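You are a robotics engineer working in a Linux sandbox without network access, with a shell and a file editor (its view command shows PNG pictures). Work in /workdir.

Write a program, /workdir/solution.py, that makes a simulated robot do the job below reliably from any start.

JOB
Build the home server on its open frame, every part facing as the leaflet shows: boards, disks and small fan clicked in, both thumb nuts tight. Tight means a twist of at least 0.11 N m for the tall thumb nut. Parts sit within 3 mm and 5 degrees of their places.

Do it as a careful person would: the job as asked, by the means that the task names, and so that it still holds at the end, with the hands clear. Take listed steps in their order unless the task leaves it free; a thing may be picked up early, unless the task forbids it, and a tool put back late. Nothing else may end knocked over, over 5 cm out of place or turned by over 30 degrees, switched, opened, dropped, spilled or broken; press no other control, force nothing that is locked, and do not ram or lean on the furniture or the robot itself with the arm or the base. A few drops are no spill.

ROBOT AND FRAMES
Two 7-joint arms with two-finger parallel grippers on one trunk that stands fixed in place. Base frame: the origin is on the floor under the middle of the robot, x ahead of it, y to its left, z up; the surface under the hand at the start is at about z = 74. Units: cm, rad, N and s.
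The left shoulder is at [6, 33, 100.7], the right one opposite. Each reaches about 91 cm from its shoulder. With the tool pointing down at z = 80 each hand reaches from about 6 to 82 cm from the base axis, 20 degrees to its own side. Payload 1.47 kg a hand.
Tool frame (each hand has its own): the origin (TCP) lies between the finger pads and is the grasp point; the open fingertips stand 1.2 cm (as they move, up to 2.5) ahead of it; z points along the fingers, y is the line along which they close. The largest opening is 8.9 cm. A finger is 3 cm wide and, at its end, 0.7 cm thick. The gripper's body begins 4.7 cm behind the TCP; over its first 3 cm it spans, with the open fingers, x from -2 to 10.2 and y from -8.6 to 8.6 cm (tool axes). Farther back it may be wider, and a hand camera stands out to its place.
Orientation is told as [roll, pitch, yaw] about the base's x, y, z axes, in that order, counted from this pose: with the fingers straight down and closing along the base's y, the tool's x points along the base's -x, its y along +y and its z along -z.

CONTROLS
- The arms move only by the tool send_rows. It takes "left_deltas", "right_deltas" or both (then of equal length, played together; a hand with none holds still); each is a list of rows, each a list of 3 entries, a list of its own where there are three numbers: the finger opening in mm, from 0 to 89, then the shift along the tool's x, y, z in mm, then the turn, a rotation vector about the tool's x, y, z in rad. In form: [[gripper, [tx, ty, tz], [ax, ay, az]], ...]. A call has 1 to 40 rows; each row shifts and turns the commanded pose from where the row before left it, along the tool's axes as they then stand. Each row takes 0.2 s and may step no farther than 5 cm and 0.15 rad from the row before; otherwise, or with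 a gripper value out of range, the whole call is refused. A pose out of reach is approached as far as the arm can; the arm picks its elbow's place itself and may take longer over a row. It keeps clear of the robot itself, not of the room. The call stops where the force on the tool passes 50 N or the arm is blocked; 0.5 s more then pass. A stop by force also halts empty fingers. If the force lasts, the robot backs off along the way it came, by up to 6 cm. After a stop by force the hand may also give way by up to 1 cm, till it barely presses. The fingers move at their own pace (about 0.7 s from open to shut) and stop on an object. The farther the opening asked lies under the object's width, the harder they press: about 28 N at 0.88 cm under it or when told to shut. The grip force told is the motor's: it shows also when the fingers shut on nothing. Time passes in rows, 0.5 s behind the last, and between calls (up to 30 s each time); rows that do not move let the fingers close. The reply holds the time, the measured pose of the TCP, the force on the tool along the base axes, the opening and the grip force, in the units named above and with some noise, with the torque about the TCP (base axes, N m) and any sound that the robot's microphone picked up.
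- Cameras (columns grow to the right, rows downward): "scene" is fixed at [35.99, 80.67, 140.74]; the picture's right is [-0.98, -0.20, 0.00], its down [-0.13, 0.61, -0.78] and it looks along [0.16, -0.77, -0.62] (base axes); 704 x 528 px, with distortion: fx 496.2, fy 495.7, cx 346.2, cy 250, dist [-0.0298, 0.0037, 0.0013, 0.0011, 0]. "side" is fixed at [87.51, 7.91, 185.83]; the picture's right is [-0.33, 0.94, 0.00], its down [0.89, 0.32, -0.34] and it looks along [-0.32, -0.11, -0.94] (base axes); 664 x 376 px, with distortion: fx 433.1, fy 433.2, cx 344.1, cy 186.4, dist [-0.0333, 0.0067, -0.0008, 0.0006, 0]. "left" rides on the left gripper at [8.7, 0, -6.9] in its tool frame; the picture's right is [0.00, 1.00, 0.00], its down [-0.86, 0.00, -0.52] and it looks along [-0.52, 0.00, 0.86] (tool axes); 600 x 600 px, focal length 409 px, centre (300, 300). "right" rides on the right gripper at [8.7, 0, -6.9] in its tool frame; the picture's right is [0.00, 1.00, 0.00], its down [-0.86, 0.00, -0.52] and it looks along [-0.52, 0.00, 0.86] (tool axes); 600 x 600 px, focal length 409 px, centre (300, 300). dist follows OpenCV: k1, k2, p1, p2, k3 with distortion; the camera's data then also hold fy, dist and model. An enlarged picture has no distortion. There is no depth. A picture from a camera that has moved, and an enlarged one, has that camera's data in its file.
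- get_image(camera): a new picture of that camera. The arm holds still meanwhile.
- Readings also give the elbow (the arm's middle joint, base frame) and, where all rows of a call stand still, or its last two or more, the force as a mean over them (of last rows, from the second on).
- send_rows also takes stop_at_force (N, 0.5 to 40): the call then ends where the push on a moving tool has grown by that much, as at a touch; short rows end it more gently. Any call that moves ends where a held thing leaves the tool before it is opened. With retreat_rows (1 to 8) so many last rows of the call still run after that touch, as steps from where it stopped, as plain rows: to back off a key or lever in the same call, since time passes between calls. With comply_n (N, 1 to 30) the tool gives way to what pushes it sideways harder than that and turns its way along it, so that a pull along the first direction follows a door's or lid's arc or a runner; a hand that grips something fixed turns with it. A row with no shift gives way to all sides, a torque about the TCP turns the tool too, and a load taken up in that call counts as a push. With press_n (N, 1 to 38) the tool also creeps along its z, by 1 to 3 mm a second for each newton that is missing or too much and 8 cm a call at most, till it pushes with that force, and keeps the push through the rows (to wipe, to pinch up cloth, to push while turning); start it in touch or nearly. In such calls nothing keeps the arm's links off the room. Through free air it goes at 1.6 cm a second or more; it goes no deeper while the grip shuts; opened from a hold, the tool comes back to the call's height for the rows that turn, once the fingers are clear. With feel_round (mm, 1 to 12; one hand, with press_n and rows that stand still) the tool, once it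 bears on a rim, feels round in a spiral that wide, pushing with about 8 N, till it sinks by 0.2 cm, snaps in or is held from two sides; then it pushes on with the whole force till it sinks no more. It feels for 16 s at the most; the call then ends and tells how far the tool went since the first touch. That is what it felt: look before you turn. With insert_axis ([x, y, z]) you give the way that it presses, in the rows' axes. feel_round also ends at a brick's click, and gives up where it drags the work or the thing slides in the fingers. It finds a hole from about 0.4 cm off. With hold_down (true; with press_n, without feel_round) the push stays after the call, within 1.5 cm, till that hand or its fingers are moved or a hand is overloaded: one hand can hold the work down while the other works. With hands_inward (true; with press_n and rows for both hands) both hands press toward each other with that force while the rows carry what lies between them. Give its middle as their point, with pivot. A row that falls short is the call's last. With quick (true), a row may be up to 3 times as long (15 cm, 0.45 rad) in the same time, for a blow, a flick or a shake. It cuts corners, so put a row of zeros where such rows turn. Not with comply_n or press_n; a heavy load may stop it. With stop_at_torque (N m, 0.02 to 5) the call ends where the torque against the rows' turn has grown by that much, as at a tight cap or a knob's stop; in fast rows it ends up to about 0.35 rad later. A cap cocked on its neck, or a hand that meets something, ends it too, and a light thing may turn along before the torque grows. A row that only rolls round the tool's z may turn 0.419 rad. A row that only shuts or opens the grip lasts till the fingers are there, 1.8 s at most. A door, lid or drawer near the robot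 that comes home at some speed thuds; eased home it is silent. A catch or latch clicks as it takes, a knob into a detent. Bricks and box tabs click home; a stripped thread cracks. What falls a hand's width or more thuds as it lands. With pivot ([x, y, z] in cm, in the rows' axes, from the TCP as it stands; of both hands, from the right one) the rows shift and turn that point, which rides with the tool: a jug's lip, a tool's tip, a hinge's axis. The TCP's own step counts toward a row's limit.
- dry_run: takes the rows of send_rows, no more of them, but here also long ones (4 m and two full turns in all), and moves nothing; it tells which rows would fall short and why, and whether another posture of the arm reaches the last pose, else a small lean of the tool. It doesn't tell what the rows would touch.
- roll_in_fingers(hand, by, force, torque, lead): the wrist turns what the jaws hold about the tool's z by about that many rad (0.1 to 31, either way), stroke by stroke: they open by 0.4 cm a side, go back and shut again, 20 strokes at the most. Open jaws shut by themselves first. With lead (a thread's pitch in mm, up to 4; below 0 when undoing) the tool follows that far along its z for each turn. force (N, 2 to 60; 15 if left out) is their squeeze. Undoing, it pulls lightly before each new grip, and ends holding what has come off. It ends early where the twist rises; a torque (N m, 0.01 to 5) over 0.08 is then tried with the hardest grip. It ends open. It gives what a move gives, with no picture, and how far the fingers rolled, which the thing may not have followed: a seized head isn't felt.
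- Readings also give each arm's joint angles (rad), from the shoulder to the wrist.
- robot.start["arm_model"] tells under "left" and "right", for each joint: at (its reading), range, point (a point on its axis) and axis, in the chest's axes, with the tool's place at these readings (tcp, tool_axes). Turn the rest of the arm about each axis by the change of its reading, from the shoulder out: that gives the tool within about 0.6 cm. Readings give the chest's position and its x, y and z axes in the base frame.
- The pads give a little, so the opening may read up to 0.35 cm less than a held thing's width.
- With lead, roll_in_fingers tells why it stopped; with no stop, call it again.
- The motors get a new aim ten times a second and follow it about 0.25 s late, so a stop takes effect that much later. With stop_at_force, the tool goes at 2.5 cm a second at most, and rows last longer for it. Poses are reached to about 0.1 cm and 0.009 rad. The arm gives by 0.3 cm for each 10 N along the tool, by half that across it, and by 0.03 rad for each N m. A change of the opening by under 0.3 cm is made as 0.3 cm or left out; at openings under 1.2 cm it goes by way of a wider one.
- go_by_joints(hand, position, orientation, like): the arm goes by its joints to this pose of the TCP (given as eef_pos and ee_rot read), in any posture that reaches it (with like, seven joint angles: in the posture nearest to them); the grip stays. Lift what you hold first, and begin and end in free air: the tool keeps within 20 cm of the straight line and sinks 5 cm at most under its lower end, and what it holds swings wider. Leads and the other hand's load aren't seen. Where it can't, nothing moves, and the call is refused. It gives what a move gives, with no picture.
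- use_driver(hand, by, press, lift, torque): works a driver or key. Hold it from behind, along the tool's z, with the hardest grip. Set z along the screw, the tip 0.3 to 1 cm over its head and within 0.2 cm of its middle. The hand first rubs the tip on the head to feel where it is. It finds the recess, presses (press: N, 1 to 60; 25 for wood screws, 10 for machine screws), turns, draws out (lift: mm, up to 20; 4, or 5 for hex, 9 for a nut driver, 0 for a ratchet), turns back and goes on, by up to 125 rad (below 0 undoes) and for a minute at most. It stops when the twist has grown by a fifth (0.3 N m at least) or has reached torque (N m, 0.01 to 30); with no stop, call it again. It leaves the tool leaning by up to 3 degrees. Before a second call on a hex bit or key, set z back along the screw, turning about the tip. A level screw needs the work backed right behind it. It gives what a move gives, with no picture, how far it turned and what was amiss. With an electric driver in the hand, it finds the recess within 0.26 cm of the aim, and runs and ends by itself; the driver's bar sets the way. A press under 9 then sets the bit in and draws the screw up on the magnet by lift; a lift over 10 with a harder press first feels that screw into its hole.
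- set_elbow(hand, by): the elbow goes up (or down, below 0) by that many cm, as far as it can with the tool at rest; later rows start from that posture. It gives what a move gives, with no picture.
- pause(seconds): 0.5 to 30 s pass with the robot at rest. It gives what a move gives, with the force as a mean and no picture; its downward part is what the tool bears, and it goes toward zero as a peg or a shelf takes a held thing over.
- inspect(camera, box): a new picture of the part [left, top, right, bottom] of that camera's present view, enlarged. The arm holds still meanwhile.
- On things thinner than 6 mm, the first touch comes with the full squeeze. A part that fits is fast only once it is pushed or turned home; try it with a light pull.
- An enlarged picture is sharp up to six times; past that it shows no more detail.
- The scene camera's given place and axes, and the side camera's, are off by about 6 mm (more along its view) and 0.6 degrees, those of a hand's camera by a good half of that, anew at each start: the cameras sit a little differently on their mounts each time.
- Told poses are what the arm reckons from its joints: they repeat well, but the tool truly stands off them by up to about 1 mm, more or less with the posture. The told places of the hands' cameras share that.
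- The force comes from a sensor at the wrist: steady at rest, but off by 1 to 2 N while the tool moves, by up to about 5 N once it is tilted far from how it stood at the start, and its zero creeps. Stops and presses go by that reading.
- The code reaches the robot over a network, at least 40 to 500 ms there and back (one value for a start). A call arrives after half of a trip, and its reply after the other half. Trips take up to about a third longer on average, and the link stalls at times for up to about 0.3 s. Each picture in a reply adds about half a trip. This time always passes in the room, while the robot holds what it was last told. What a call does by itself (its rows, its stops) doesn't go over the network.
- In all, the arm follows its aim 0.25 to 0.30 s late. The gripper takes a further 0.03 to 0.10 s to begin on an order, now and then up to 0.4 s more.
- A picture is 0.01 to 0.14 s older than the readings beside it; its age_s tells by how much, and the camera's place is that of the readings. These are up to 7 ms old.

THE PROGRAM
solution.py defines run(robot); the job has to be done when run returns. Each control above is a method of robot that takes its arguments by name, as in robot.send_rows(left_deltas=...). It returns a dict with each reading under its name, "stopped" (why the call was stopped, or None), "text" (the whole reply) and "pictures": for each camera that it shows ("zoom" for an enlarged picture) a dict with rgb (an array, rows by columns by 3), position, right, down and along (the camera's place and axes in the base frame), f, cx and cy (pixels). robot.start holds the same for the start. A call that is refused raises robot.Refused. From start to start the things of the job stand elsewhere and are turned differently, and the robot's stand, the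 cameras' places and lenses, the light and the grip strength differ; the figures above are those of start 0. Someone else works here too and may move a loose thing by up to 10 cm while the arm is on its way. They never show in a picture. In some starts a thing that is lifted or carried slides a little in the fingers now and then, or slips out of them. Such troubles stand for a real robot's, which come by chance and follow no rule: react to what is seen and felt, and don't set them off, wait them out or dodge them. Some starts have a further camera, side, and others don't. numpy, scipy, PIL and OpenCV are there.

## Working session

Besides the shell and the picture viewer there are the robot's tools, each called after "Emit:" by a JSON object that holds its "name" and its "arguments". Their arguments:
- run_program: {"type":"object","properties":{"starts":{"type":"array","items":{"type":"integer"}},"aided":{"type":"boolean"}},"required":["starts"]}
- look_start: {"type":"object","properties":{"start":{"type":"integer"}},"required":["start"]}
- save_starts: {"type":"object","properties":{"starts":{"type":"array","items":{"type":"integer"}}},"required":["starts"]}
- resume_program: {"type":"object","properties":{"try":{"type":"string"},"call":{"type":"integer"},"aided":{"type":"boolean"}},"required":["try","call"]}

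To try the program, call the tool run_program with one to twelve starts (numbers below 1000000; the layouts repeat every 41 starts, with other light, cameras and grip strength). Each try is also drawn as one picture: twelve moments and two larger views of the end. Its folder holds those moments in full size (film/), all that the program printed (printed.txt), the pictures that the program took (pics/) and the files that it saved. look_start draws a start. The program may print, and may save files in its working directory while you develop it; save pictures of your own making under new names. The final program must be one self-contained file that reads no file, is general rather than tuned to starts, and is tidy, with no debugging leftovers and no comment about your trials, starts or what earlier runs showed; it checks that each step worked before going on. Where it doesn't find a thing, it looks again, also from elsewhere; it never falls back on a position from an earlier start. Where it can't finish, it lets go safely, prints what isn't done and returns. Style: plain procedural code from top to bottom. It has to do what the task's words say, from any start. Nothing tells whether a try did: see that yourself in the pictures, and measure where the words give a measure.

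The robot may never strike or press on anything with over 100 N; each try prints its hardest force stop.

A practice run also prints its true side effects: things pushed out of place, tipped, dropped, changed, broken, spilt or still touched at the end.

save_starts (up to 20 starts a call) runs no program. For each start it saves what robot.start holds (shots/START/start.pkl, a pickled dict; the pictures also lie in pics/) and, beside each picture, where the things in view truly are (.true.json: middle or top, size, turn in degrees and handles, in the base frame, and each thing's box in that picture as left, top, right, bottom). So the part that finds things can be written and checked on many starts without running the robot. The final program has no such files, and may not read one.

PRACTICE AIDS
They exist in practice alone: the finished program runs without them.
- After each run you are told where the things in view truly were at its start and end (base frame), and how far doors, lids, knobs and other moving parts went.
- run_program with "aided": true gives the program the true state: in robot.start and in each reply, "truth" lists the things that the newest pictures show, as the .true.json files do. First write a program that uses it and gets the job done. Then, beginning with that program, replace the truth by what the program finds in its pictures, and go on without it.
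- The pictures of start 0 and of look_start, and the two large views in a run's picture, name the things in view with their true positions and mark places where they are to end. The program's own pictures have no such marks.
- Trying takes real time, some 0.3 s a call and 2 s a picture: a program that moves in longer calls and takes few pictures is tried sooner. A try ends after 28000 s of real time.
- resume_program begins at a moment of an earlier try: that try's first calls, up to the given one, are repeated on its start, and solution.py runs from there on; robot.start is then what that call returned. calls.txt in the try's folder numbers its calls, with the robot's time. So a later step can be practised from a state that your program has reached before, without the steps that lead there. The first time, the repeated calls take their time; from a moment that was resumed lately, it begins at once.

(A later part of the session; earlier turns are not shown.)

```bash
cd /workdir; cat src/10_geometry* src/20_models*
```

```text
"""Builds the home server on its open frame.

The hand cameras survey the table, and each thing is found by fitting its shape to the pictures. The parts are then
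fitted in the leaflet's order: gripped (anew, if they lie the wrong way), lined up over their seats by sight, lowered
in by feel, and pressed till they click or turned till they are tight. After a mishap all things are found anew.
"""
import itertools

import cv2
import numpy as np
from scipy.spatial.transform import Rotation

# ---------------------------------------------------------------- geometry
# Lengths are in cm. A pose is a 4 x 4 matrix.

TABLE = 74.0
UP = np.array([0.0, 0.0, 1.0])


def unit(v):
    return v / np.maximum(np.linalg.norm(v, axis=-1, keepdims=True), 1e-9)


def pose(position=(0, 0, 0), axes=None):
    T = np.eye(4)
    T[:3, 3] = position
    if axes is not None:
        T[:3, :3] = axes
    return T


def shift(x, y, z):
    return pose((x, y, z))


def turn(x, y, z):
    """The pose that only turns, by this rotation vector."""
    return pose(axes=cv2.Rodrigues(np.array([x, y, z], float))[0])


def inverse(T):
    return np.linalg.inv(T)


def apply(T, points):
    return np.asarray(points, float) @ T[:3, :3].T + T[:3, 3]


def rotation_vector(T):
    return Rotation.from_matrix(T[:3, :3]).as_rotvec()


def difference(A, B):
    """Distance and angle between two poses."""
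    cosine = (np.sum(A[:3, :3] * B[:3, :3]) - 1) / 2
    return np.linalg.norm(A[:3, 3] - B[:3, 3]), np.arccos(np.clip(cosine, -1, 1))


def blend(A, B, share):
    step = turn(*share * rotation_vector(inverse(A) @ B))
    return pose(A[:3, 3] + share * (B[:3, 3] - A[:3, 3]), (A @ step)[:3, :3])


def raised(T, height):
    return shift(0, 0, height) @ T


def backed(T, distance):
    """Tool poses drawn back upward, square to the line along which the fingers close."""
    closing, T = T[..., :3, 1], T.copy()
    T[..., :3, 3] += distance * unit(UP - closing[..., 2:] * closing)
    return T


def wrapped(angle):
    return (angle + np.pi) % (2 * np.pi) - np.pi


# ---------------------------------------------------------------- the shapes of the things
# Each thing is a set of boxes and upright cylinders. Its axes are those that it has in the
# finished server: x to the right and y to the back in the leaflet's view from above.

# A material's look is told against the table's: red over green, yellow over blue and brightness
# (see opponent), each with its spread.
LOOKS = {
    'table': ((0, 0, -0.04), (0.05, 0.07, 0.22)), 'white': ((0.15, 0.2, 0.2), (0.06, 0.07, 0.1)),
    'black': ((0.14, 0.19, -0.55), (0.09, 0.1, 0.24)), 'green': ((-0.16, 0.2, -0.35), (0.14, 0.1, 0.28)),
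    'teal': ((-0.38, -0.16, -0.22), (0.16, 0.12, 0.25)), 'red': ((0.85, 0.6, -0.4), (0.3, 0.2, 0.35)),
    'blue': ((-0.08, -0.38, -0.35), (0.12, 0.2, 0.3)), 'copper': ((0.56, 0.88, -0.38), (0.2, 0.33, 0.35)),
    'yellow': ((0.31, 1.35, -0.04), (0.1, 0.45, 0.22)), 'brass': ((0.29, 0.9, -0.1), (0.12, 0.4, 0.28)),
    'cream': ((0.17, 0.29, 0.17), (0.06, 0.08, 0.15)), 'grey': ((0.13, 0.18, -0.02), (0.06, 0.07, 0.13)),
    'pink': ((0.47, 0.3, 0.1), (0.1, 0.1, 0.2)), 'paper': ((0.17, 0.27, 0.1), (0.07, 0.1, 0.2)),
    'metal': ((0.14, 0.2, 0.08), (0.07, 0.09, 0.27)), 'unknown': ((0, 0, 0), (9, 9, 9)),
}
TABLE_LOOK = np.array([-0.15, -0.18, 2.44])
MATERIALS = list(LOOKS)
METAL, UNKNOWN = MATERIALS.index('metal'), MATERIALS.index('unknown')
COLOURS, COLOUR_SPREADS = np.array(list(LOOKS.values()), np.float32).transpose(1, 0, 2)


def box(material, x, y, z, bevel=0.0):
    """Each of x, y is a (from, to) range or a half width."""
    x, y = [(-a, a) if np.isscalar(a) else sorted(a) for a in (x, y)]
    return [(MATERIALS.index(material), (x[0], y[0], z[0]), (x[1], y[1], z[1]), False, bevel)]


def cylinder(material, x, y, radius, z):
    return [(MATERIALS.index(material), (x - radius, y - radius, z[0]), (x + radius, y + radius, z[1]), True, 0.0)]


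def mark(material, x, y, z):
    """A patch of colour on a face, whose outline is not exact."""
    return box(material, x, y, (z - 0.02, z + 0.01), None)


def guides(x, y, half_x, half_y, z, cheek, wall=0.3):
    """Two U-shaped guides that take the ends of a part; the halves are their outer measures."""
    solids = []
    for end in (-1, 1):
        for side in (-1, 1):
            if half_x > half_y:
                solids += box('black', (x + end * half_x, x + end * (half_x - cheek)),
                              (y + side * half_y, y + side * (half_y - wall)), z)
            else:
                solids += box('black', (x + side * half_x, x + side * (half_x - wall)),
                              (y + end * half_y, y + end * (half_y - cheek)), z)
        if half_x > half_y:
            solids += box('black', (x + end * half_x, x + end * (half_x - wall)), (y - half_y, y + half_y), z)
        else:
            solids += box('black', (x - half_x, x + half_x), (y + end * half_y, y + end * (half_y - wall)), z)
    return solids


def edge_samples(solids, spacing):
    """Points along all edges: place, direction, both face normals, rounding radius and solid."""
    rows = []
    for index, (material, low, high, is_round, bevel) in enumerate(solids):
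        if material == UNKNOWN or bevel is None:
            continue
        low, high = np.array(low, float), np.array(high, float)
        middle, half = (low + high) / 2, (high - low) / 2

        def along(axis):
            reach = half[axis] - bevel - 0.1
            count = int(min(2 * reach / spacing + 1, 24)) if reach > 0 else 0
            return [np.eye(3)[axis] * reach * ((2 * k + 1) / count - 1) for k in range(count)]

        if is_round:
            count = int(np.clip(6.3 * half[0] / spacing, 12, 28))
            for angle in np.arange(count) * 2 * np.pi / count:
                out = np.array([np.cos(angle), np.sin(angle), 0])
                for end in (-UP, UP):
                    rows.append(np.r_[middle + half * (out + end), np.cross(UP, out), out, end, 0, index])
            for step in along(2):
                for way in (-UP, UP):
                    rows.append(np.r_[middle + step, way, np.zeros(6), half[0], index])
            continue
        for axis in range(3):
            for first in np.eye(3)[(axis + 1) % 3] * [[-1], [1]]:
                for second in np.eye(3)[(axis + 2) % 3] * [[-1], [1]]:
                    corner = middle + (half - bevel) * (first + second)
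                    rows += [np.r_[corner + step, np.eye(3)[axis], first, second, bevel, index]
                             for step in along(axis)]
    return np.array(rows)


def shape(solids, spacing=None):
    material, low, high, is_round, _ = [np.array(column) for column in zip(*solids)]
    return dict(material=material, low=low.astype(float), high=high.astype(float), round=is_round,
                middle=(low.min(0) + high.max(0)) / 2, half=(high.max(0) - low.min(0)) / 2,
                edges=edge_samples(solids, spacing) if spacing else None)


BOARD_HOLES = [(-7.8, -7.8), (7.8, -7.8), (-5.0, 7.8), (2.8, 7.8)]
PLATE = 0.8
BOARD_AT = (-5.0, -2.2, 1.6)
STUDS = [(-0.8, -2.1), (-0.8, 6.5)]


def frame_solids():
    solids = box('white', 16.5, 11.25, (0.3, PLATE), 0.1) + box('unknown', 15, 10, (0, 0.3))
    for x, y in BOARD_HOLES:
        solids += cylinder('brass', x + BOARD_AT[0], y + BOARD_AT[1], 0.4, (PLATE, BOARD_AT[2]))
    for x in (-10.0, 0.0):
        solids += guides(x, 9.3, 4.35, 1.6, (PLATE, 3.4), 1.1)
    for x in (6.0, 8.8):
        solids += guides(x, -2.5, 0.7, 5.35, (PLATE, 3.0), 1.1)
    return solids + guides(13.8, -2.5, 2.4, 7.9, (PLATE, 2.4), 1.5, 0.35)


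def board_solids():
    solids = box('green', 8.5, 8.5, (0, 0.16)) + box('metal', (-8.5, -6.1), (-4.45, 6.75), (0.16, 3.35), 0.08)
    solids += box('cream', (-3.1, 1.5), (-0.1, 4.5), (0.16, 0.46))
    for x in (-3.13, 1.53):
        for y in (-0.13, 4.53):
            inward_x, inward_y = np.sign(-0.8 - x), np.sign(2.2 - y)
            solids += box('cream', (x, x + 0.9 * inward_x), (y, y + 0.3 * inward_y), (0.46, 0.86))
            solids += box('cream', (x, x + 0.3 * inward_x), (y, y + 0.9 * inward_y), (0.46, 0.86))
    for x in (4.7, 7.1):
        solids += box('black', (x - 0.4, x + 0.4), (-5.6, 8.0), (0.16, 0.86))
    solids += box('cream', (-4.8, 1.8), (-7.0, -6.2), (0.16, 0.86))
    solids += box('black', (-5.0, 2.5), (-5.0, -3.6), (0.16, 0.56)) + box('black', (4.5, 6.6), (-8.0, -6.6), (0.16, 0.46))
    for x, y in STUDS:
        solids += cylinder('black', x, y, 0.6, (0.16, 1.7)) + cylinder('metal', x, y, 0.2, (1.7, 3.1))
    return solids + box('unknown', (-5.7, -5.1), (-2.3, 6.0), (0.16, 0.95))


SHAPES = {
    'frame': shape(frame_solids(), 0.35),
    'board': shape(board_solids(), 0.3),
    'processor': shape(box('green', 2.0, 2.0, (0, 0.2)) + box('metal', 1.93, 1.93, (0.2, 0.7), 0.08)
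                       + mark('yellow', (-1.8, -1.0), (-1.8, -1.0), 0.7), 0.15),
    'memory': shape(box('red', 0.35, 6.65, (0.6, 3.4), 0.08) + box('brass', 0.08, 6.5, (0, 0.6)), 0.15),
    'cooler': shape(box('copper', 2.75, 2.55, (0.8, 3.2)) + box('metal', 0.8, 5.1, (0.6, 0.78))
                    + box('unknown', 1.8, 1.8, (0, 0.6)) + box('black', (2.55, 2.8), 1.5, (3.2, 3.55))
                    + box('black', (-2.8, -2.55), 1.5, (3.2, 3.55)), 0.15),
    'nut': shape(cylinder('metal', 0, 0, 0.74, (0, 0.2)) + cylinder('metal', 0, 0, 0.45, (0.2, 2.8))
                 + cylinder('metal', 0, 0, 0.82, (2.8, 4.2)), 0.1),
    'small fan': shape(box('black', 2.5, 2.5, (0, 1.4)) + mark('copper', 1.6, 1.6, 1.4)
                       + mark('black', 0.75, 0.75, 1.401), 0.15),
    'card': shape(box('teal', 4.5, 0.08, (0.6, 5.6)) + box('brass', 3.0, 0.1, (0, 0.6))
                  + box('black', (-1.8, 2.4), 0.62, (2.2, 5.4)) + box('metal', (-4.5, -2.8), 0.75, (2.4, 4.0))
                  + box('metal', (-4.6, -4.5), 0.9, (1.0, 6.6)), 0.15),
    'disk': shape(box('blue', 0.35, 5.0, (0, 7.0), 0.1) + box('white', 0.351, 4.0, (2.8, 6.1), None), 0.2),
    'power supply': shape(box('grey', 2.0, 7.5, (0, 8.15), 0.1) + box('yellow', 1.4, (-6.85, -4.05), (8.15, 8.16)), 0.2),
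    'large fan': shape(box('black', 4.0, 1.25, (0, 8.0)) + box('unknown', 2.9, 1.251, (1.1, 6.9)), 0.2),
    'leaflet': shape(box('paper', 21.0, (0, 0.3), (0.5, 30.3)), 1.0),
    'leaflet stand': shape(box('paper', 21.0, (0, 0.3), (0.5, 30.3)) + box('unknown', 22.5, (0.3, 24.0), (0, 27.0))),
    'leaflet foot': shape(box('paper', 21.0, (0, 0.3), (0.5, 9.0)), 1.0),
    'holder': shape(box('black', 10.0, 7.5, (0, 0.6), 0.12) + box('black', 0.45, 2.8, (0.6, 2.0))
                    + sum((guides(x, 0, 0.7, 7.0, (0.6, 2.4), 1.45) for x in (-8.4, -4.2)), [])
                    + sum((guides(x, 0, 0.7, 5.35, (0.6, 2.4), 1.45) for x in (4.2, 8.4)), []), 0.4),
}
SYMMETRY = {'memory': 2, 'cooler': 2, 'small fan': 4, 'disk': 2, 'large fan': 2, 'nut': 12}


def fingertip(opening):
    """How far the fingertips stand ahead of the TCP: they swing on a parallelogram."""
    return np.sqrt(5.5 ** 2 - (opening / 2 - 0.9) ** 2) - 3.0


def hand_shape(opening, swell=0.0):
    tip, inner = fingertip(opening), opening / 2
    solids = (box('unknown', 2.7, 5.1, (-8.0, -4.7)) + box('unknown', (-5.7, 3.8), 5.4, (-17.0, -8.0))
              + box('unknown', (7.3, 11.0), 1.6, (-9.8, -6.3)) + box('unknown', (3.8, 7.3), 0.8, (-12.5, -7.8)))
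    for side in (-1, 1):
        for width, start, thick, z in [(1.6, 0, 0.7, (tip - 1.0, tip)), (1.6, 0, 1.3, (tip - 4.0, tip - 1.0)),
                                       (1.6, 0.2, 3.2, (tip - 5.4, tip - 4.0)),
                                       (1.2, 0.2, min(5.3, 8.6 - inner), (-8.0, tip - 5.4))]:
            solids += box('unknown', width + swell, (side * (inner + start - swell), side * (inner + thick + swell)),
                          (z[0], z[1] + swell))
    return shape(solids)


def thing(kind, T=np.eye(4), own_shape=None):
    return dict(kind=kind, shape=own_shape or SHAPES[kind], T=T, mounted=[], uneven=kind in ('board', 'card'))


def group_of(item):
    return [item] + item['mounted']


def put_at(item, T):
    """Notes a new pose for a thing and for all that is mounted on it."""
    change = T @ inverse(item['T'])
    for each in item['mounted']:
        each['T'] = change @ each['T']
    item['T'] = T


def copy_at(item, T):
    twin = dict(item, mounted=[dict(each) for each in item['mounted']])
    put_at(twin, T)
    return twin


def among(item, things):
    return any(item is each for each in things)


def without(things, *some):
    return [each for each in things if not among(each, some)]


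def corners_of(item):
    return apply(item['T'], corners(item['shape']))


def middle_of(item):
    return apply(item['T'], item['shape']['middle'])
```

```bash
cd /workdir; cat src/30_fit* src/35_search*
```

```text
# ---------------------------------------------------------------- fitting a shape to a picture's edges

def project(view, points):
    """Pixel columns and rows, and depth, of points in the base frame."""
    local = apply(inverse(view['T']), points)
    depth = np.maximum(local[..., 2], 0.5)
    return local[..., :2] / depth[..., None] * view['f'] + view['centre'], depth


def slab_hits(origin, rays, low, high):
    """Where rays enter and leave boxes, for each axis."""
    safe = np.where(np.abs(rays) < 1e-9, 1e-9, rays)[:, None]
    a, b = (low - origin) / safe, (high - origin) / safe
    return np.minimum(a, b), np.maximum(a, b)


def cast(origin, rays, things):
    """Distance, material and owner (index, -1 for the table) of what each ray meets first."""
    distance = np.where(rays[:, 2] < -1e-3, (TABLE - origin[2]) / np.minimum(rays[:, 2], -1e-3), 1e3)
    material = np.where(distance < 200, 0, UNKNOWN)
    owner = np.full(len(rays), -1)
    for index, item in enumerate(things):
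        form, start = item['shape'], apply(inverse(item['T']), origin)
        local = rays @ item['T'][:3, :3]
        enter, leave = slab_hits(start, local, form['middle'] - form['half'], form['middle'] + form['half'])
        near = np.flatnonzero(enter.max(2)[:, 0] < leave.min(2)[:, 0])
        if not len(near):
            continue
        local = local[near]
        enter, leave = slab_hits(start, local, form['low'], form['high'])
        enter, leave = enter.max(2), leave.min(2)
        for k in np.flatnonzero(form['round']):
            offset = start[:2] - (form['low'][k, :2] + form['high'][k, :2]) / 2
            radius = (form['high'][k, 0] - form['low'][k, 0]) / 2
            square = np.maximum(np.sum(local[:, :2] ** 2, 1), 1e-9)
            closest = -(local[:, :2] @ offset) / square
            chord = closest ** 2 - (offset @ offset - radius ** 2) / square
            chord = np.where(chord > 0, np.sqrt(np.abs(chord)), -1.0)
            enter[:, k] = np.maximum(enter[:, k], closest - chord)
            leave[:, k] = np.minimum(leave[:, k], closest + chord)
        enter = np.where((enter < leave) & (enter > 1.5), enter, np.inf)
        first = enter.argmin(1)
        reach = enter[np.arange(len(near)), first]
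        nearer = reach < distance[near]
        near = near[nearer]
        distance[near], material[near], owner[near] = reach[nearer], form['material'][first[nearer]], index
    return distance, material, owner


def outline(view, item, others):
    """The points of a thing where the picture should show a change of colour."""
    T, samples, eye = item['T'], item['shape']['edges'], view['T'][:3, 3]
    rays = unit(samples[:, :3] - apply(inverse(T), eye))
    first, second = np.sum(rays * samples[:, 6:9], 1), np.sum(rays * samples[:, 9:12], 1)
    keep = (first * second <= 0) & (np.abs(np.sum(rays * samples[:, 3:6], 1)) < 0.97)
    samples, rays = samples[keep], rays[keep]
    out = unit(np.cross(samples[:, 3:6], rays))
    out *= np.where(np.sum(out * (samples[:, 6:9] + samples[:, 9:12]), 1) < 0, -1, 1)[:, None]
    points, out = apply(T, samples[:, :3] + samples[:, 12:13] * out), out @ T[:3, :3].T
    pixels, depth = project(view, points)
    keep = np.all((pixels > 6) & (pixels < np.array(view['log'].shape[1::-1]) - 6), 1) & (depth > 2)
    samples, points, out, pixels, depth = samples[keep], points[keep], out[keep], pixels[keep], depth[keep]
    beside = out * (np.maximum(1.5 * depth / view['f'], 0.05) + 0.45 * samples[:, 12] * samples[:, 6:9].any(1))[:, None]
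    things = [item] + without(others, item) + view['hands']
    inner = cast(eye, unit(points - beside - eye), things)
    outer = cast(eye, unit(points + beside - eye), things)
    distance, own = np.linalg.norm(points - eye, axis=1), item['shape']['material'][samples[:, 13].astype(int)]
    keep = ((inner[2] == 0) & (inner[1] == own) & (inner[0] > distance - 1.0) & (outer[1] != own)
            & (outer[0] > distance - 0.5) & (outer[1] != UNKNOWN))
    ray = unit(points - eye)
    across = (project(view, points + 0.01 * out)[0] - pixels) / 0.01
    tangent = unit(project(view, points + 0.01 * np.cross(out, ray))[0] - pixels)
    normal = tangent[:, ::-1] * [1, -1]
    scale = np.sum(across * normal, 1)
    found = dict(points=points, out=out, pixels=pixels, normal=normal * np.sign(scale)[:, None], scale=np.abs(scale),
                 inside=own, outside=outer[1], samples=samples)
    return {key: value[keep] for key, value in found.items()}


def opponent(log_colour):
    """Two colour differences, and brightness at a low weight, as shading changes it most."""
    red, green, blue = np.moveaxis(log_colour, -1, 0)
    return np.stack([(red - green) * 0.71, (red + green - 2 * blue) * 0.41, (red + green + blue) * 0.17], -1)


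def find_edges(view, line, reach):
    """Offsets (cm, outward) and strengths of the fitting colour changes near each outline point."""
    step = np.maximum(reach * line['scale'] / 12, 0.7)
    blur = float(np.round(0.6 * np.median(step), 1))
    image = cv2.GaussianBlur(view['log'], (0, 0), blur) if blur > 0.5 else view['log']
    offsets = np.arange(-14, 15) * step[:, None]
    profile = 0
    for aside in (-2, -1, 0, 1, 2):
        base = line['pixels'] - 0.5 + aside * np.minimum(step, 1.5)[:, None] * line['normal'][:, ::-1] * [1, -1]
        where = (base[:, None] + offsets[..., None] * line['normal'][:, None]).astype(np.float32)
        profile = profile + cv2.remap(image, where, None, cv2.INTER_LINEAR, borderMode=cv2.BORDER_REPLICATE) / 5
    change = opponent(profile[:, :-2] - profile[:, 2:])
    expected = unit(COLOURS[line['inside']] - COLOURS[line['outside']])
    size = np.linalg.norm(change, axis=2)
    agreement = np.sum(change * expected[:, None], 2) / np.maximum(size, 1e-6)
    shiny = (line['inside'] >= METAL) | (line['outside'] >= METAL)
    gate = np.where(shiny[:, None], 0.8, np.clip((agreement - 0.1) / 0.6, 0, 1))
    level = np.linalg.norm(np.exp(profile[:, :-2] / 2) - np.exp(profile[:, 2:] / 2), axis=2)
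    before, peak, after = level[:, :-2], level[:, 1:-1], level[:, 2:]
    between = np.clip((before - after) / np.minimum(2 * (before - 2 * peak + after), -1e-6), -0.5, 0.5)
    strength = (size * gate)[:, 1:-1] * (peak >= before) * (peak > after)
    strength = strength ** 2 / (strength ** 2 + (0.03 + 0.4 * strength.max(1, keepdims=True)) ** 2)
    return (offsets[:, 2:-2] + between * step[:, None]) / line['scale'][:, None], strength ** 2


def pose_change(step, about):
    """The small motion (shift, rotation vector) in the axes of the pose 'about', as a base-frame pose."""
    return about @ pose(step[:3], turn(*step[3:])[:3, :3]) @ inverse(about)


def motion_rows(line, about):
    """How each outline point moves outward under a small motion in the axes of 'about'."""
    lever = np.cross(line['points'] - about[:3, 3], line['out'])
    return np.hstack([line['out'] @ about[:3, :3], lever @ about[:3, :3]])


def solve_edges(rows, offsets, strengths, grain, reach, spread, so_far):
    """The motion that brings most outline points onto edges, held back by what is known already."""
    step, prior = np.zeros(rows.shape[1]), 1 / np.square(spread)
    for width in reach * np.array([0.6, 0.45, 0.35, 0.25, 0.2, 0.15]):
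        width = np.hypot(width, grain)
        weights = strengths * np.exp(-0.5 * ((offsets - (rows @ step)[:, None]) / width[:, None]) ** 2)
        weights /= (weights.sum(1, keepdims=True) + 0.05) * 6 * width[:, None] ** 2
        information = (rows.T * weights.sum(1)) @ rows + np.diag(prior)
        step = np.linalg.solve(information, rows.T @ (weights * offsets).sum(1) - prior * so_far)
    return step


def fit(item, views, others, spread, about=None, reaches=(0.8, 0.4, 0.2, 0.12, 0.1)):
    """Moves a thing, with all that is mounted on it, onto its edges in the pictures. 'spread' is the doubt
    about its pose along and about the axes of 'about'. Returns the share of its outline that was found."""
    about = pose(middle_of(item)) if about is None else about
    so_far, group = np.zeros(6), group_of(item)
    others = without(others, *group) + group
    for reach in reaches:
        lines = [(view, outline(view, each, others)) for view in views for each in group]
        lines = [(view, line) for view, line in lines if len(line['points']) >= 4]
        item['seen'] = sum(len(line['points']) for _, line in lines)
        if item['seen'] < 12:
            return 0.0
        offsets, strengths = [np.vstack(part) for part in zip(*[find_edges(view, line, reach) for view, line in lines])]
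        rows = np.vstack([motion_rows(line, about) for _, line in lines])
        grain = np.concatenate([0.6 / line['scale'] + 0.008 for _, line in lines])
        step = solve_edges(rows, offsets, strengths, grain, reach, spread, so_far)
        so_far += step
        put_at(item, pose_change(step, about) @ item['T'])
    close = np.abs(offsets - (rows @ step)[:, None]) < 2 * grain[:, None] + 0.02
    return float(np.mean((strengths * close).max(1) > 0.12))



# ---------------------------------------------------------------- searching pictures for a thing

CELL = 0.3
SHRINK = 2


def rays_through(view, pixels):
    return unit(np.c_[(pixels - view['centre']) / view['f'], np.ones(len(pixels))]) @ view['T'][:3, :3].T


def study(view, things):
    """Adds to a wide view how much each pixel looks like each material, and what known things explain."""
    size = len(view['log']) // SHRINK
    colour = opponent(cv2.resize(view['log'], (size, size), interpolation=cv2.INTER_AREA))
    table = TABLE_LOOK
    for width in ([0.12, 0.16, 0.4], [0.06, 0.08, 0.3]):
        similar = colour[np.all(np.abs(colour - table) < width, 2)]
        table = np.median(similar, 0) if len(similar) > 300 else table
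    away = (colour[:, :, None] - table.astype(np.float32) - COLOURS) / COLOUR_SPREADS
    view['likeness'] = np.exp(-0.25 * np.sum(away ** 2, 3) ** 1.3).transpose(2, 0, 1).copy()
    view['likeness'][MATERIALS.index('paper')] = 1 - view['likeness'][0]
    view['depth'], view['explained'] = np.full((size, size), 300, np.float32), np.zeros((size, size), np.float32)
    for item in view['hands'] + things:
        explain(view, item)


def discount_room(view, table):
    """What a view shows beyond the table's edges (front, right, left) counts as explained."""
    pixels = (np.indices(view['depth'].shape)[::-1].reshape(2, -1).T + 0.5) * SHRINK
    eye, rays = view['T'][:3, 3], rays_through(view, pixels)
    x, y, _ = (eye + rays * cast(eye, rays, [])[0][:, None]).T
    view['explained'][inside_edges(table, x, y).reshape(view['depth'].shape) < 0.4] = 1


def inside_edges(table, x, y):
    front, right, left = table
    return np.minimum(x - front, np.minimum(y - right, left - y))


def pixels_of(view, item):
    """Rows, columns, depths and materials of the pixels that would show a thing."""
    pixels = project(view, apply(item['T'], corners(item['shape'])))[0] / SHRINK
    (left, top), (right, bottom) = np.clip([pixels.min(0), pixels.max(0) + 1], 0, len(view['depth'])).astype(int)
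    rows, columns = np.mgrid[top:bottom, left:right].reshape(2, -1)
    depth, material, owner = cast(view['T'][:3, 3], rays_through(view, (np.c_[columns, rows] + 0.5) * SHRINK),
                                  group_of(item))
    shown = (owner >= 0) & (depth < view['depth'][rows, columns] + 0.3)
    return rows[shown], columns[shown], depth[shown], material[shown]


def explain(view, item):
    rows, columns, depth, material = pixels_of(view, item)
    view['depth'][rows, columns] = depth
    for index in set(material) - {UNKNOWN}:
        mask = np.zeros_like(view['depth'])
        mask[rows[material == index], columns[material == index]] = 1
        fitting = cv2.dilate(mask, np.ones((5, 5))) * np.minimum(2 * view['likeness'][index], 1)
        view['explained'] = np.maximum(view['explained'], cv2.dilate(fitting, np.ones((3, 3))))


def evidence(views, area, height, material):
    """A map of how much the views speak for this material (None: for nothing new) at this height."""
    points = np.float32(np.dstack(np.meshgrid(*area, [height], indexing='ij')))
    total, count, free = 0, 0.4, 0
    for view in views:
        local = cv2.transform(points, inverse(view['T'])[:3])
        where = (local[..., :2] * (view['f'] / np.maximum(local[..., 2:], 1)) + np.float32(view['centre'])) / SHRINK - 0.5
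        depth, explained, likeness = [cv2.remap(layer, where, None, cv2.INTER_LINEAR) for layer in
                                      (view['depth'], view['explained'], view['likeness'][material or 0])]
        seen = depth > np.sqrt(np.einsum('ijk,ijk->ij', local, local)) - 1.0
        total, count = total + seen * (1 - 0.9 * explained) * likeness, count + seen * (1 - 0.6 * explained)
        free = np.maximum(free, np.where(seen, np.maximum(likeness, explained), 0.3))
    return np.float32(free if material is None else total / count)


def stencil(item):
    """A thing seen from straight above, as weighted masks for each height and material and for its rim."""
    reach = int(np.linalg.norm(apply(item['T'], corners(item['shape']))[:, :2], axis=1).max() / CELL) + 5
    cells = np.mgrid[-reach:reach + 1, -reach:reach + 1].reshape(2, -1).T * CELL
    eye = np.array([0, 0, 5000.0])
    depth, material, owner = [part.reshape(2 * reach + 1, -1) for part in
                              cast(eye, unit(np.c_[cells, np.full(len(cells), TABLE)] - eye), group_of(item))]
    inside = owner >= 0
    tops = np.where(inside, eye[2] - depth, 0).astype(np.float32)
    spacing = 1.5
    rim = (cv2.dilate(inside.astype(np.uint8), np.ones((7, 7))) > cv2.dilate(inside.astype(np.uint8), np.ones((3, 3))))
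    groups = [(int(index), inside & (material == index), tops) for index in set(material[inside]) - {UNKNOWN}]
    shares = np.array([mask.sum() ** 0.3 for _, mask, _ in groups])
    groups.append((None, rim, cv2.dilate(tops, np.ones((7, 7)))))
    layers = []
    for (index, mask, heights), share in zip(groups, [*0.65 * shares / shares.sum(), 0.35]):
        levels = np.round((heights - tops.max()) / spacing)
        for level in set(levels[mask]):
            part = mask & (levels == level)
            layers.append((heights[part].mean(), index, np.float32(part * share / mask.sum())))
    return layers


def guesses(views, area, item, rest, yaws=None):
    """The three likeliest poses of a thing that rests like this, with their scores, found by turning and
    sliding its stencil."""
    layers = stencil(copy_at(item, rest))
    maps = [evidence(views, area, height, material) for height, material, _ in layers]
    size = len(layers[0][2])
    if yaws is None:
        yaws = np.arange(0, 360 // SYMMETRY.get(item['kind'], 1) if rest[2, 2] > 0.99 else 360, 6 if size > 60 else 10)
    scores = []
    for yaw in yaws:
        spin = cv2.getRotationMatrix2D((size // 2, size // 2), float(yaw), 1)
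        scores.append(sum(cv2.filter2D(each, -1, cv2.warpAffine(mask, spin, (size, size)), borderType=cv2.BORDER_CONSTANT)
                          for each, (_, _, mask) in zip(maps, layers)))
    scores, found = np.array(scores), []
    for _ in range(3):
        index, row, column = np.unravel_index(scores.argmax(), scores.shape)
        found.append((scores.max(), shift(area[0][row], area[1][column], 0) @ turn(0, 0, np.radians(yaws[index])) @ rest))
        alike = np.abs(wrapped(np.radians(yaws - yaws[index]))) < 0.6
        scores[alike, max(row - 6, 0):row + 7, max(column - 6, 0):column + 7] = 0
    return found


def strange_places(views, area, things):
    """Places on or beside the known things where the views show something that is none of them."""
    usual = [0, MATERIALS.index('pink')]
    strange = [dict(view, likeness=1 - view['likeness'][usual].max(0, keepdims=True)) for view in views]
    odds = np.max([cv2.GaussianBlur(evidence(strange, area, TABLE + height, 0), (0, 0), 3) for height in range(1, 10)], 0)
    near, found = np.zeros(odds.shape, np.uint8), []
    for each in things:
        cells = (corners_of(each)[:, 1::-1] - [area[1][0], area[0][0]]) / CELL
        cv2.fillConvexPoly(near, cv2.convexHull(np.int32(cells)), int(each['kind'] != 'leaflet'))
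    odds = (odds - 0.6 * cv2.GaussianBlur(odds, (0, 0), 12)) * cv2.dilate(near, np.ones((13, 13)))
    for _ in range(5):
        row, column = np.unravel_index(odds.argmax(), odds.shape)
        odds[max(row - 8, 0):row + 9, max(column - 8, 0):column + 9] = 0
        found.append(shift(area[0][row], area[1][column], 0))
    return found


def settled(item, T, things):
    """The pose straight under or over T in which a thing is as low as the table and the known things allow."""
    lowest = raised(T, TABLE - corners_of(copy_at(item, T))[:, 2].min())
    poses = [raised(lowest, height) for height in np.arange(0, 10, 0.5)]
    return poses[np.argmax(clearance(item['shape'], poses, things) > -0.5)]


def tumbled(item, T, things, angle):
    """Poses in which a thing may rest at the place of T, turned from it at random by about this angle."""
    about = pose(middle_of(copy_at(item, T)))
    return [settled(item, about @ turn(*spin) @ inverse(about) @ T, things) for spin in np.random.normal(0, angle, (20, 3))]


def agreement(item, views):
    """How well the colours that a thing would show at its pose agree with the views (0 to 1)."""
    sums, counts = np.zeros(len(MATERIALS)), np.zeros(len(MATERIALS))
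    for view in views:
        rows, columns, _, material = pixels_of(view, item)
        likeness = view['likeness'][material, rows, columns] * (1 - 0.7 * view['explained'][rows, columns])
        sums += np.bincount(material, likeness, len(MATERIALS))
        counts += np.bincount(material, minlength=len(MATERIALS))
    sums, counts = sums[:UNKNOWN], counts[:UNKNOWN]
    return float(np.sum(sums / (counts + 3) * counts ** 0.3) / max(np.sum(counts ** 0.3), 1))


def resting(kind, R=None, level=TABLE):
    """The pose of a thing that is turned by R and rests on this level, with its middle over the origin."""
    T = np.eye(4) if R is None else R
    points = apply(T, corners(SHAPES[kind]))
    return shift(*-apply(T, SHAPES[kind]['middle'])[:2], level - points[:, 2].min()) @ T


def is_possible(item, things):
    """Whether a thing at its pose is clear of the table and of the others, within what a fit may be off."""
    same = [each for each in things if each['kind'] == item['kind']]
    return (corners_of(item)[:, 2].min() > TABLE - 0.7 and clearance(item['shape'], item['T'], same)[0] > -0.25
            and (item['kind'] in ('frame', 'holder') or clearance(item['shape'], item['T'], things)[0] > -0.8))


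def best_match(item, poses, views, things, spread):
    """The score (0 to 1) and the pose of the best fit of a thing, beginning from each of these rough poses."""
    found = [(0.0, item['T'])]
    for T in poses:
        twin = copy_at(item, T)
        share = fit(twin, views, things, spread, reaches=(1.6, 1.0, 0.6, 0.4) if spread[2] > 0.3 else (0.8, 0.5, 0.35))
        if is_possible(twin, things):
            found.append((np.sqrt(share * agreement(twin, views)), twin['T']))
    return max(found, key=lambda each: each[0])


def look_alikes(item, T):
    """The poses in which a thing fills about the same box as at T."""
    half, middle = item['shape']['half'], item['shape']['middle']
    return [T @ shift(*middle) @ pose(axes=R) @ shift(*-middle) for R in Rotation.create_group('O').as_matrix()
            if np.abs(np.abs(R) @ half - half).max() < 0.3]
```

```bash
cd /workdir; cat src/40_* src/45_* src/50_* src/55_*
```

```text
# ---------------------------------------------------------------- the arms' kinematics

TOOL_DOWN = np.diag([-1.0, 1.0, -1.0])
EASY_POSTURE = np.array([0.0, 0.0, 0.0, 1.9, 0.0, 1.2, 0.0])
JOINT_MARGIN = 0.16


def arm_model(reading, hand):
    told = reading['arm_model'][hand]
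    chest = pose(reading['chest position'], np.array(reading['chest axes']).T)
    axes = unit(np.array(told['axis']) @ chest[:3, :3].T)
    tool = pose(told['tcp'], Rotation.from_matrix(np.array(told['tool_axes']).T).as_matrix())
    return dict(at=np.array(told['at']), limits=np.array(told['range']).T + [[JOINT_MARGIN], [-JOINT_MARGIN]],
                points=apply(chest, told['point']), axes=axes, tool=chest @ tool,
                skews=np.array([np.cross(np.eye(3), axis) for axis in axes]))


def forward(model, joints):
    """Tool poses, and points on and directions of the joints' axes, for rows of joint angles."""
    T = np.tile(np.eye(4), (len(joints), 1, 1))
    link, points, axes = T.copy(), [], []
    for angle, point, axis, skew in zip((joints - model['at']).T, model['points'], model['axes'], model['skews']):
        points.append(T[:, :3, :3] @ point + T[:, :3, 3])
        axes.append(T[:, :3, :3] @ axis)
        angle = angle[:, None, None]
        link[:, :3, :3] = np.eye(3) + np.sin(angle) * skew + (1 - np.cos(angle)) * (skew @ skew)
        link[:, :3, 3] = point - link[:, :3, :3] @ point
        T = T @ link
    return T @ model['tool'], np.stack(points, 1), np.stack(axes, 1)


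def wall_gaps(model, points):
    """The room that the elbow and the wrist have to spare from the walls, for rows of points on the joints' axes."""
    right, left = model['walls']
    return (np.minimum(points[:, 3:5, 1] - right, left - points[:, 3:5, 1]) - [12.5, 9.0]).min(1)


def postures(model, goals, start=None):
    """Elbow-up joint angles for tool poses, and whether they reach them, clear of the walls and with the
    wrist not bent back."""
    goals = np.asarray(goals)
    low, high = model['limits']
    if start is None:
        wrist = goals[:, :3, 3] - 18 * goals[:, :3, 2] - model['points'][0]
        joints = np.tile(EASY_POSTURE, (len(goals), 1))
        joints[:, 0] = np.arctan2(wrist[:, 1], wrist[:, 0]) * model['axes'][0, 2]
    else:
        joints = np.broadcast_to(start, (len(goals), 7)).copy()
    for count in range(24):
        T, points, axes = forward(model, joints)
        twist = Rotation.from_matrix(goals[:, :3, :3] @ T[:, :3, :3].transpose(0, 2, 1)).as_rotvec()
        if count == 0 and start is None:
            joints[:, 6] = wrapped(np.sum(twist * axes[:, 6], 1))
            continue
        error = np.hstack([goals[:, :3, 3] - T[:, :3, 3], 25 * twist])
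        jacobian = np.concatenate([np.cross(axes, T[:, None, :3, 3] - points), 25 * axes], 2)
        free = count < 8 and start is None
        if not free:
            pull = np.einsum('nji,ni->nj', jacobian, error)
            jacobian *= ~((joints <= low) & (pull < 0) | (joints >= high) & (pull > 0))[..., None]
        ease = -joints * [0, 0, 0.4, 0, 0.2, 0, 0] * (count < 16)
        square = jacobian.transpose(0, 2, 1) @ jacobian + (1.0 + 0.5 * np.sum(error ** 2, 1))[:, None, None] * np.eye(6)
        rest = error - np.einsum('nji,nj->ni', jacobian, ease)
        joints += ease + (jacobian @ np.linalg.solve(square, rest[..., None]))[..., 0]
        joints = np.c_[np.clip(joints, low, high)[:, :6], wrapped(joints[:, 6])] if free else np.clip(joints, low, high)
    return joints, (np.linalg.norm(error, axis=1) < 0.1) & (joints[:, 5] > -0.1) & (wall_gaps(model, points) > 0)


def strain(joints):
    """A cost for postures with the elbow nearly straight or folded, or the wrist near its limits."""
    over = np.maximum([1.1 - joints[:, 3], joints[:, 3] - 2.4, 0.5 - joints[:, 5], np.abs(joints[:, 6]) - 2.7], 0)
    return np.where(joints[:, 3] > 0.5, [2, 6, 4, 4] @ over ** 2, np.inf)


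# ---------------------------------------------------------------- keeping clear of things

def box_gaps(poses, first, second):
    """The least gap between two sets of boxes (middles, halves), for poses of the first in the second."""
    axes, own = np.broadcast_to(np.eye(3), (len(poses), 3, 3)), poses[:, :3, :3].transpose(0, 2, 1)
    crossed = np.cross(axes[:, :, None], own[:, None]).reshape(-1, 9, 3)
    axes = np.concatenate([axes, own, unit(crossed + 1e-7)], 1)
    own = axes @ poses[:, :3, :3]
    apart = (own @ first[0].T + axes @ poses[:, :3, 3:])[..., None] - (axes @ second[0].T)[:, :, None]
    reach = (np.abs(own) @ first[1].T)[..., None] + (np.abs(axes) @ second[1].T)[:, :, None]
    return (np.abs(apart) - reach).max(1).min((1, 2))


def clearance(form, poses, things, enough=3.0):
    """For each pose of a shape, its gap to the nearest of the things; below 0 they overlap."""
    poses = np.asarray(poses).reshape(-1, 4, 4)
    least = np.full(len(poses), enough)
    for item in things:
        local, pair = inverse(item['T']) @ poses, (form, item['shape'])
        rough = box_gaps(local, *[(each['middle'][None], each['half'][None]) for each in pair])
        near = np.flatnonzero((rough < least) & (least > -0.3))
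        boxes = [((each['high'] + each['low']) / 2, (each['high'] - each['low']) / 2) for each in pair]
        for some in np.array_split(near, len(near) // 200 + 1) if len(near) else []:
            least[some] = np.minimum(least[some], box_gaps(local[some], *boxes))
    return least


def corners(form):
    """The corners of all of a shape's boxes."""
    ends = np.array(np.meshgrid([0, 1], [0, 1], [0, 1])).reshape(3, -1).T
    return np.where(ends[:, None], form['high'], form['low']).reshape(-1, 3)


# ---------------------------------------------------------------- moving the arms

HANDS = ('left', 'right')
OPEN = 8.9
CEILING = TABLE + 10.5
WATCHED = np.array([58.0, 5.0, TABLE + 10])


class Trouble(Exception):
    """A step did not go as it should."""


def shun(job, hand, T, why):
    """Gives up a tool pose, which the next plans are to keep away from."""
    job[hand]['shunned'].append(T)
    raise Trouble(why)


def other_hand(hand):
    return HANDS[hand == 'left']


def tool(job, hand):
    return job[hand]['tool']


def tool_is_at(job, hand, T):
    job[hand]['tool'] = T
    if job[hand]['held']:
        put_at(job[hand]['held'], T @ job[hand]['in hand'])


def joints_of(job, hand):
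    return np.array(job['now'][hand + '_joint angles'])


def opening_of(job, hand):
    return job['now'][hand + '_gripper_width']


def force_on(job, hand):
    return np.array(job['now'][hand + '_wrist_force'])


def hear(job, reply):
    heard = ' '.join(line for line in reply['text'].lower().split('\n') if line.startswith('heard'))
    job['clicks'] += 'snap' in heard or 'click' in heard
    return reply


def take_in(job, reply):
    """Notes a reply's readings and sounds, and moves held things along with the hands."""
    job['now'].update(reply)
    hear(job, reply)
    for hand in HANDS:
        axes = Rotation.from_euler('xyz', reply[hand + '_ee_rot']).as_matrix() @ TOOL_DOWN
        tool_is_at(job, hand, pose(reply[hand + '_eef_pos'], axes))
    for hand in HANDS:
        arm, lost = job[hand], 'left the tool' in str(reply['stopped'])
        if arm['held'] and (lost or opening_of(job, hand) < (arm['width'] + arm['asked']) / 2):
            kind, arm['held'] = arm['held']['kind'], None
            raise Trouble('the %s slipped out of the fingers' % kind)
    return reply


def hand_as_thing(job, hand, swell=0.0):
    return thing('hand', tool(job, hand), hand_shape(opening_of(job, hand), swell))


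def obstacles(job, hand):
    """All that this hand, with what it holds, must keep clear of."""
    return without(job['things'], job[hand]['held']) + job['bounds'] + [hand_as_thing(job, other_hand(hand))]


def room_for(job, hand, poses, things):
    """The gap between the things and the hand with its load, for each pose."""
    arm, poses = job[hand], np.asarray(poses)
    gaps = clearance(hand_shape(opening_of(job, hand)), poses, things)
    if arm['held']:
        gaps = np.minimum(gaps, clearance(arm['held']['shape'], poses @ arm['in hand'], things))
    return gaps


def steps_between(start, goal, step):
    distance, angle = difference(start, goal)
    count = int(np.ceil(max(distance / step, angle / min(0.14, 0.04 * step + 0.02), 1e-6)))
    return [blend(start, goal, (k + 1) / count) for k in range(count)]


def play(job, hand, poses, **options):
    """Sends one row for each pose, beginning where the tool is now."""
    before, rows = tool(job, hand), []
    for after in poses:
        change, before = inverse(before) @ after, after
        rows.append([10 * job[hand]['asked'], list(10 * change[:3, 3]), list(rotation_vector(change))])
    for first in range(0, len(rows), 40):
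        reply = take_in(job, job['robot'].send_rows(**{hand + '_deltas': rows[first:first + 40]}, **options))
        if reply['stopped']:
            break
    return reply


def move(job, hand, *goals, step=3.0, **options):
    """Goes straight from goal to goal, by 'step' cm in each row."""
    poses = [tool(job, hand)]
    for goal in goals:
        poses += steps_between(poses[-1], goal, step)
    return play(job, hand, poses[1:], **options)


def set_fingers(job, hand, opening):
    if abs(opening - job[hand]['asked']) > 0.05:
        job[hand]['asked'] = float(np.clip(opening, 0, OPEN))
        play(job, hand, [tool(job, hand)])
    return opening_of(job, hand)


def swing(job, hand, goal, like):
    """Goes by the joints into this posture or, where the robot refuses that, by rows along the same way."""
    angles = Rotation.from_matrix(goal[:3, :3] @ TOOL_DOWN).as_euler('xyz')
    try:
        return take_in(job, job['robot'].go_by_joints(hand=hand, position=list(goal[:3, 3]), orientation=list(angles),
                                                      like=list(like)))
    except job['robot'].Refused:
        return move(job, hand, *forward(job[hand]['model'], np.linspace(joints_of(job, hand), like, 8)[1:-1])[0], goal)


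def lifted(job, hand, T, extra):
    """A pose over the given one from which the hand and its load pass over everything on the table."""
    arm = job[hand]
    points = corners(hand_shape(opening_of(job, hand)))
    if arm['held']:
        points = np.vstack([points, apply(arm['in hand'], corners(arm['held']['shape']))])
    T = raised(T, max(CEILING + extra - apply(T, points)[:, 2].min(), 0))
    inward = unit((arm['model']['points'][0] - T[:3, 3]) * [1, 1, 0])
    options = np.array([shift(*inward * distance) @ T for distance in (0, 1, 2, 3.5, 5, 8, 12, 18, -4, -8)])
    joints, reached = postures(arm['model'], options)
    best = np.argmax(reached & (room_for(job, hand, options, job['bounds']) > 1.5))
    return options[best], joints[best]


def route(job, hand, goal):
    """Poses over the start and over the goal, and postures between them, such that the swing is clear
    and a held part stays over the table as far as it can."""
    model, here, share = job[hand]['model'], tool(job, hand), np.linspace(0, 1, 25)[:, None]
    cover = thing('cover', np.eye(4), shape(box('unknown', (job['table'][0] - 5, 200), 200, (0, CEILING - 1.5))))
    edge = min(job['table'][0] + 6, here[0, 3] - 1, goal[0, 3] - 1) if job[hand]['held'] else -np.inf
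    best = (np.inf, None)
    for extra in (0, 3, 7, 12, 18):
        (leave, _), (arrive, last) = lifted(job, hand, here, extra), lifted(job, hand, goal, extra)
        first = postures(model, [leave], joints_of(job, hand))[0][0]
        for order, (rise, fold) in enumerate([(0, 0), (0.3, 0.24), (0.6, 0.48), (0.1, -0.2), (0.25, -0.2), (0.2, -0.5)]):
            joints = first + share * (last - first) + np.sin(np.pi * share) * [0, -rise, 0, fold, 0, fold / 4, 0]
            path, points, _ = forward(model, joints)
            gaps = wall_gaps(model, points)
            cost = extra + 0.4 * order + 2 * max(edge - path[:, 0, 3].min(), 0) + min(strain(joints)[12], 5)
            if (cost < best[0] and gaps.min() > min(gaps[0], 0) - 1.0
                    and room_for(job, hand, path, obstacles(job, hand) + [cover]).min() > 0.3):
                best = cost, (leave, joints[[8, 16, 24] if rise else [12, 24] if abs(last - first)[0] > 1 else [24]], arrive)
        if best[0] < extra + 3:
            break
    return best[1] or shun(job, hand, goal, 'there is no clear way for the %s arm' % hand)


def go(job, hand, goal):
    """Brings the tool to a pose in free air: straight if it is near, else over the things on the table."""
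    arm, here = job[hand], tool(job, hand)
    near = np.abs(postures(arm['model'], [goal])[0][0] - joints_of(job, hand)).max() < 0.7
    if near and room_for(job, hand, steps_between(here, goal, 1.0), obstacles(job, hand)).min() > 1.0:
        reply = move(job, hand, goal)
    else:
        leave, joints, arrive = route(job, hand, goal)
        if difference(here, leave)[0] > 0.3:
            move(job, hand, leave)
        for T, like in zip([*forward(arm['model'], joints)[0][:-1], arrive], joints):
            reply = swing(job, hand, T, like)
            if difference(tool(job, hand), T)[0] > 3.0 and reply['stopped']:
                shun(job, hand, goal, 'the %s arm was held up (%s)' % (hand, reply['stopped']))
        if difference(arrive, goal)[0] > 0.3:
            reply = move(job, hand, goal)
    if difference(tool(job, hand), goal)[0] > 1.5:
        shun(job, hand, goal, 'the %s arm did not get through (%s)' % (hand, reply['stopped']))


def resting_place(job, hand):
    """The tool pose of a folded arm, whose camera watches the middle of the table from beside its shoulder."""
    sight = WATCHED - job[hand]['model']['points'][0] - [12, 9 if hand == 'left' else -9, 16]
    return aimed(job, hand, WATCHED, np.linalg.norm(sight), np.arctan2(sight[1], sight[0]), np.arccos(-unit(sight)[2]))


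def park(job, hand):
    """Folds an empty arm up, out of the other's way."""
    if not job[hand]['held'] and difference(tool(job, hand), resting_place(job, hand))[0] > 2:
        go(job, hand, resting_place(job, hand))
        set_fingers(job, hand, OPEN)


def travel(job, hand, goal):
    park(job, other_hand(hand))
    go(job, hand, goal)


# ---------------------------------------------------------------- looking with the hand cameras

PICTURE_SIZE = 600
CAMERA_SLANT = 0.543


def camera_pose(told):
    axes = Rotation.from_matrix(np.column_stack([told['right'], told['down'], told['along']]))
    return pose(told['position'], axes.as_matrix())


def make_view(job, told, hand):
    """A picture with its camera's pose, and the hands that may hide parts of it."""
    tool_is_at(job, hand, camera_pose(told) @ inverse(job[hand]['camera']))
    hands = [hand_as_thing(job, each, 0.3) for each in HANDS]
    return dict(T=camera_pose(told) @ job[hand]['mount'], f=told['f'], centre=np.array([told['cx'], told['cy']]),
                hand=hand, hands=hands, rgb=told['rgb'], log=np.log(told['rgb'].astype(np.float32) + 8))


def picture(job, hand, points=None, border=1.5):
    """A hand camera's picture, enlarged to show these points with a border (cm) round them."""
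    if points is None:
        return make_view(job, hear(job, job['robot'].get_image(camera=hand))['pictures'][hand], hand)
    lens = dict(job[hand]['lens'], T=tool(job, hand) @ job[hand]['camera'] @ job[hand]['mount'])
    pixels, depth = project(lens, points)
    rim = (border * lens['f'] / depth)[:, None]
    low, high = np.clip([(pixels - rim).min(0), (pixels + rim).max(0)], 0, PICTURE_SIZE)
    size = int(np.clip((high - low).max(), 110, PICTURE_SIZE))
    left, top = np.clip((low + high - size) / 2, 0, PICTURE_SIZE - size).astype(int).tolist()
    reply = hear(job, job['robot'].inspect(camera=hand, box=[left, top, left + size, top + size]))
    return make_view(job, reply['pictures']['zoom'], hand)


def pictures_from(job, hand, poses):
    """A picture from each of these tool poses that the hand can get to."""
    views = []
    for T in poses:
        try:
            travel(job, hand, T)
        except Trouble as trouble:
            print('One view is left out, as %s.' % trouble)
            continue
        take_in(job, job['robot'].pause(seconds=0.5))
        views.append(picture(job, hand))
    return views


def aimed(job, hand, target, distance, heading, slant):
    """The tool pose whose camera looks at the target, slanting from the vertical toward the heading."""
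    T = turn(0, 0, heading) @ turn(0, CAMERA_SLANT - slant, 0) @ pose(axes=TOOL_DOWN)
    return pose(target - apply(T @ job[hand]['camera'], [0, 0, distance])) @ T


def vantages(job, hand, target, distance):
    """Headings from which a hand can look at the target, with the tool pose for each."""
    found = {}
    for slant in (0.55, 0.3, 0.8, 0.05):
        headings = [heading for heading in range(0, 360, 30) if heading not in found]
        poses = [aimed(job, hand, target, distance, np.radians(heading), slant) for heading in headings]
        if poses:
            joints, reached = postures(job[hand]['model'], poses)
            reached &= (joints[:, 3] > 0.8) & (room_for(job, hand, poses, obstacles(job, hand)) > 2.5)
            found.update({heading: T for heading, T, good in zip(headings, poses, reached) if good})
    return found


def calibrate(job, hand, item, views):
    """Finds how the camera really sits on a hand, from its pictures of one thing taken from all round."""
    about, so_far = pose(middle_of(item)), np.zeros(12)
    spread = [0.35] * 3 + [0.007] * 3 + [1.5, 1.5, 1e-4, 1e-5, 1e-5, 0.1]
    for reach in (1.6, 1.2, 0.9, 0.6, 0.4, 0.3, 0.2, 0.2):
        lines = [(view, outline(view, item, job['things'])) for view in views]
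        lines = [(view, line) for view, line in lines if len(line['points']) >= 4]
        offsets, strengths = [np.vstack(part) for part in zip(*[find_edges(view, line, reach) for view, line in lines])]
        rows = np.vstack([np.hstack([-motion_rows(line, view['T']), motion_rows(line, about)]) for view, line in lines])
        grain = np.concatenate([0.6 / line['scale'] + 0.008 for _, line in lines])
        step = solve_edges(rows, offsets, strengths, grain, reach, spread, so_far)
        so_far += step
        item['T'] = pose_change(step[6:], about) @ item['T']
        change = pose_change(step[:6], np.eye(4))
        job[hand]['mount'] = job[hand]['mount'] @ change
        for view in views:
            view['T'] = view['T'] @ change
```

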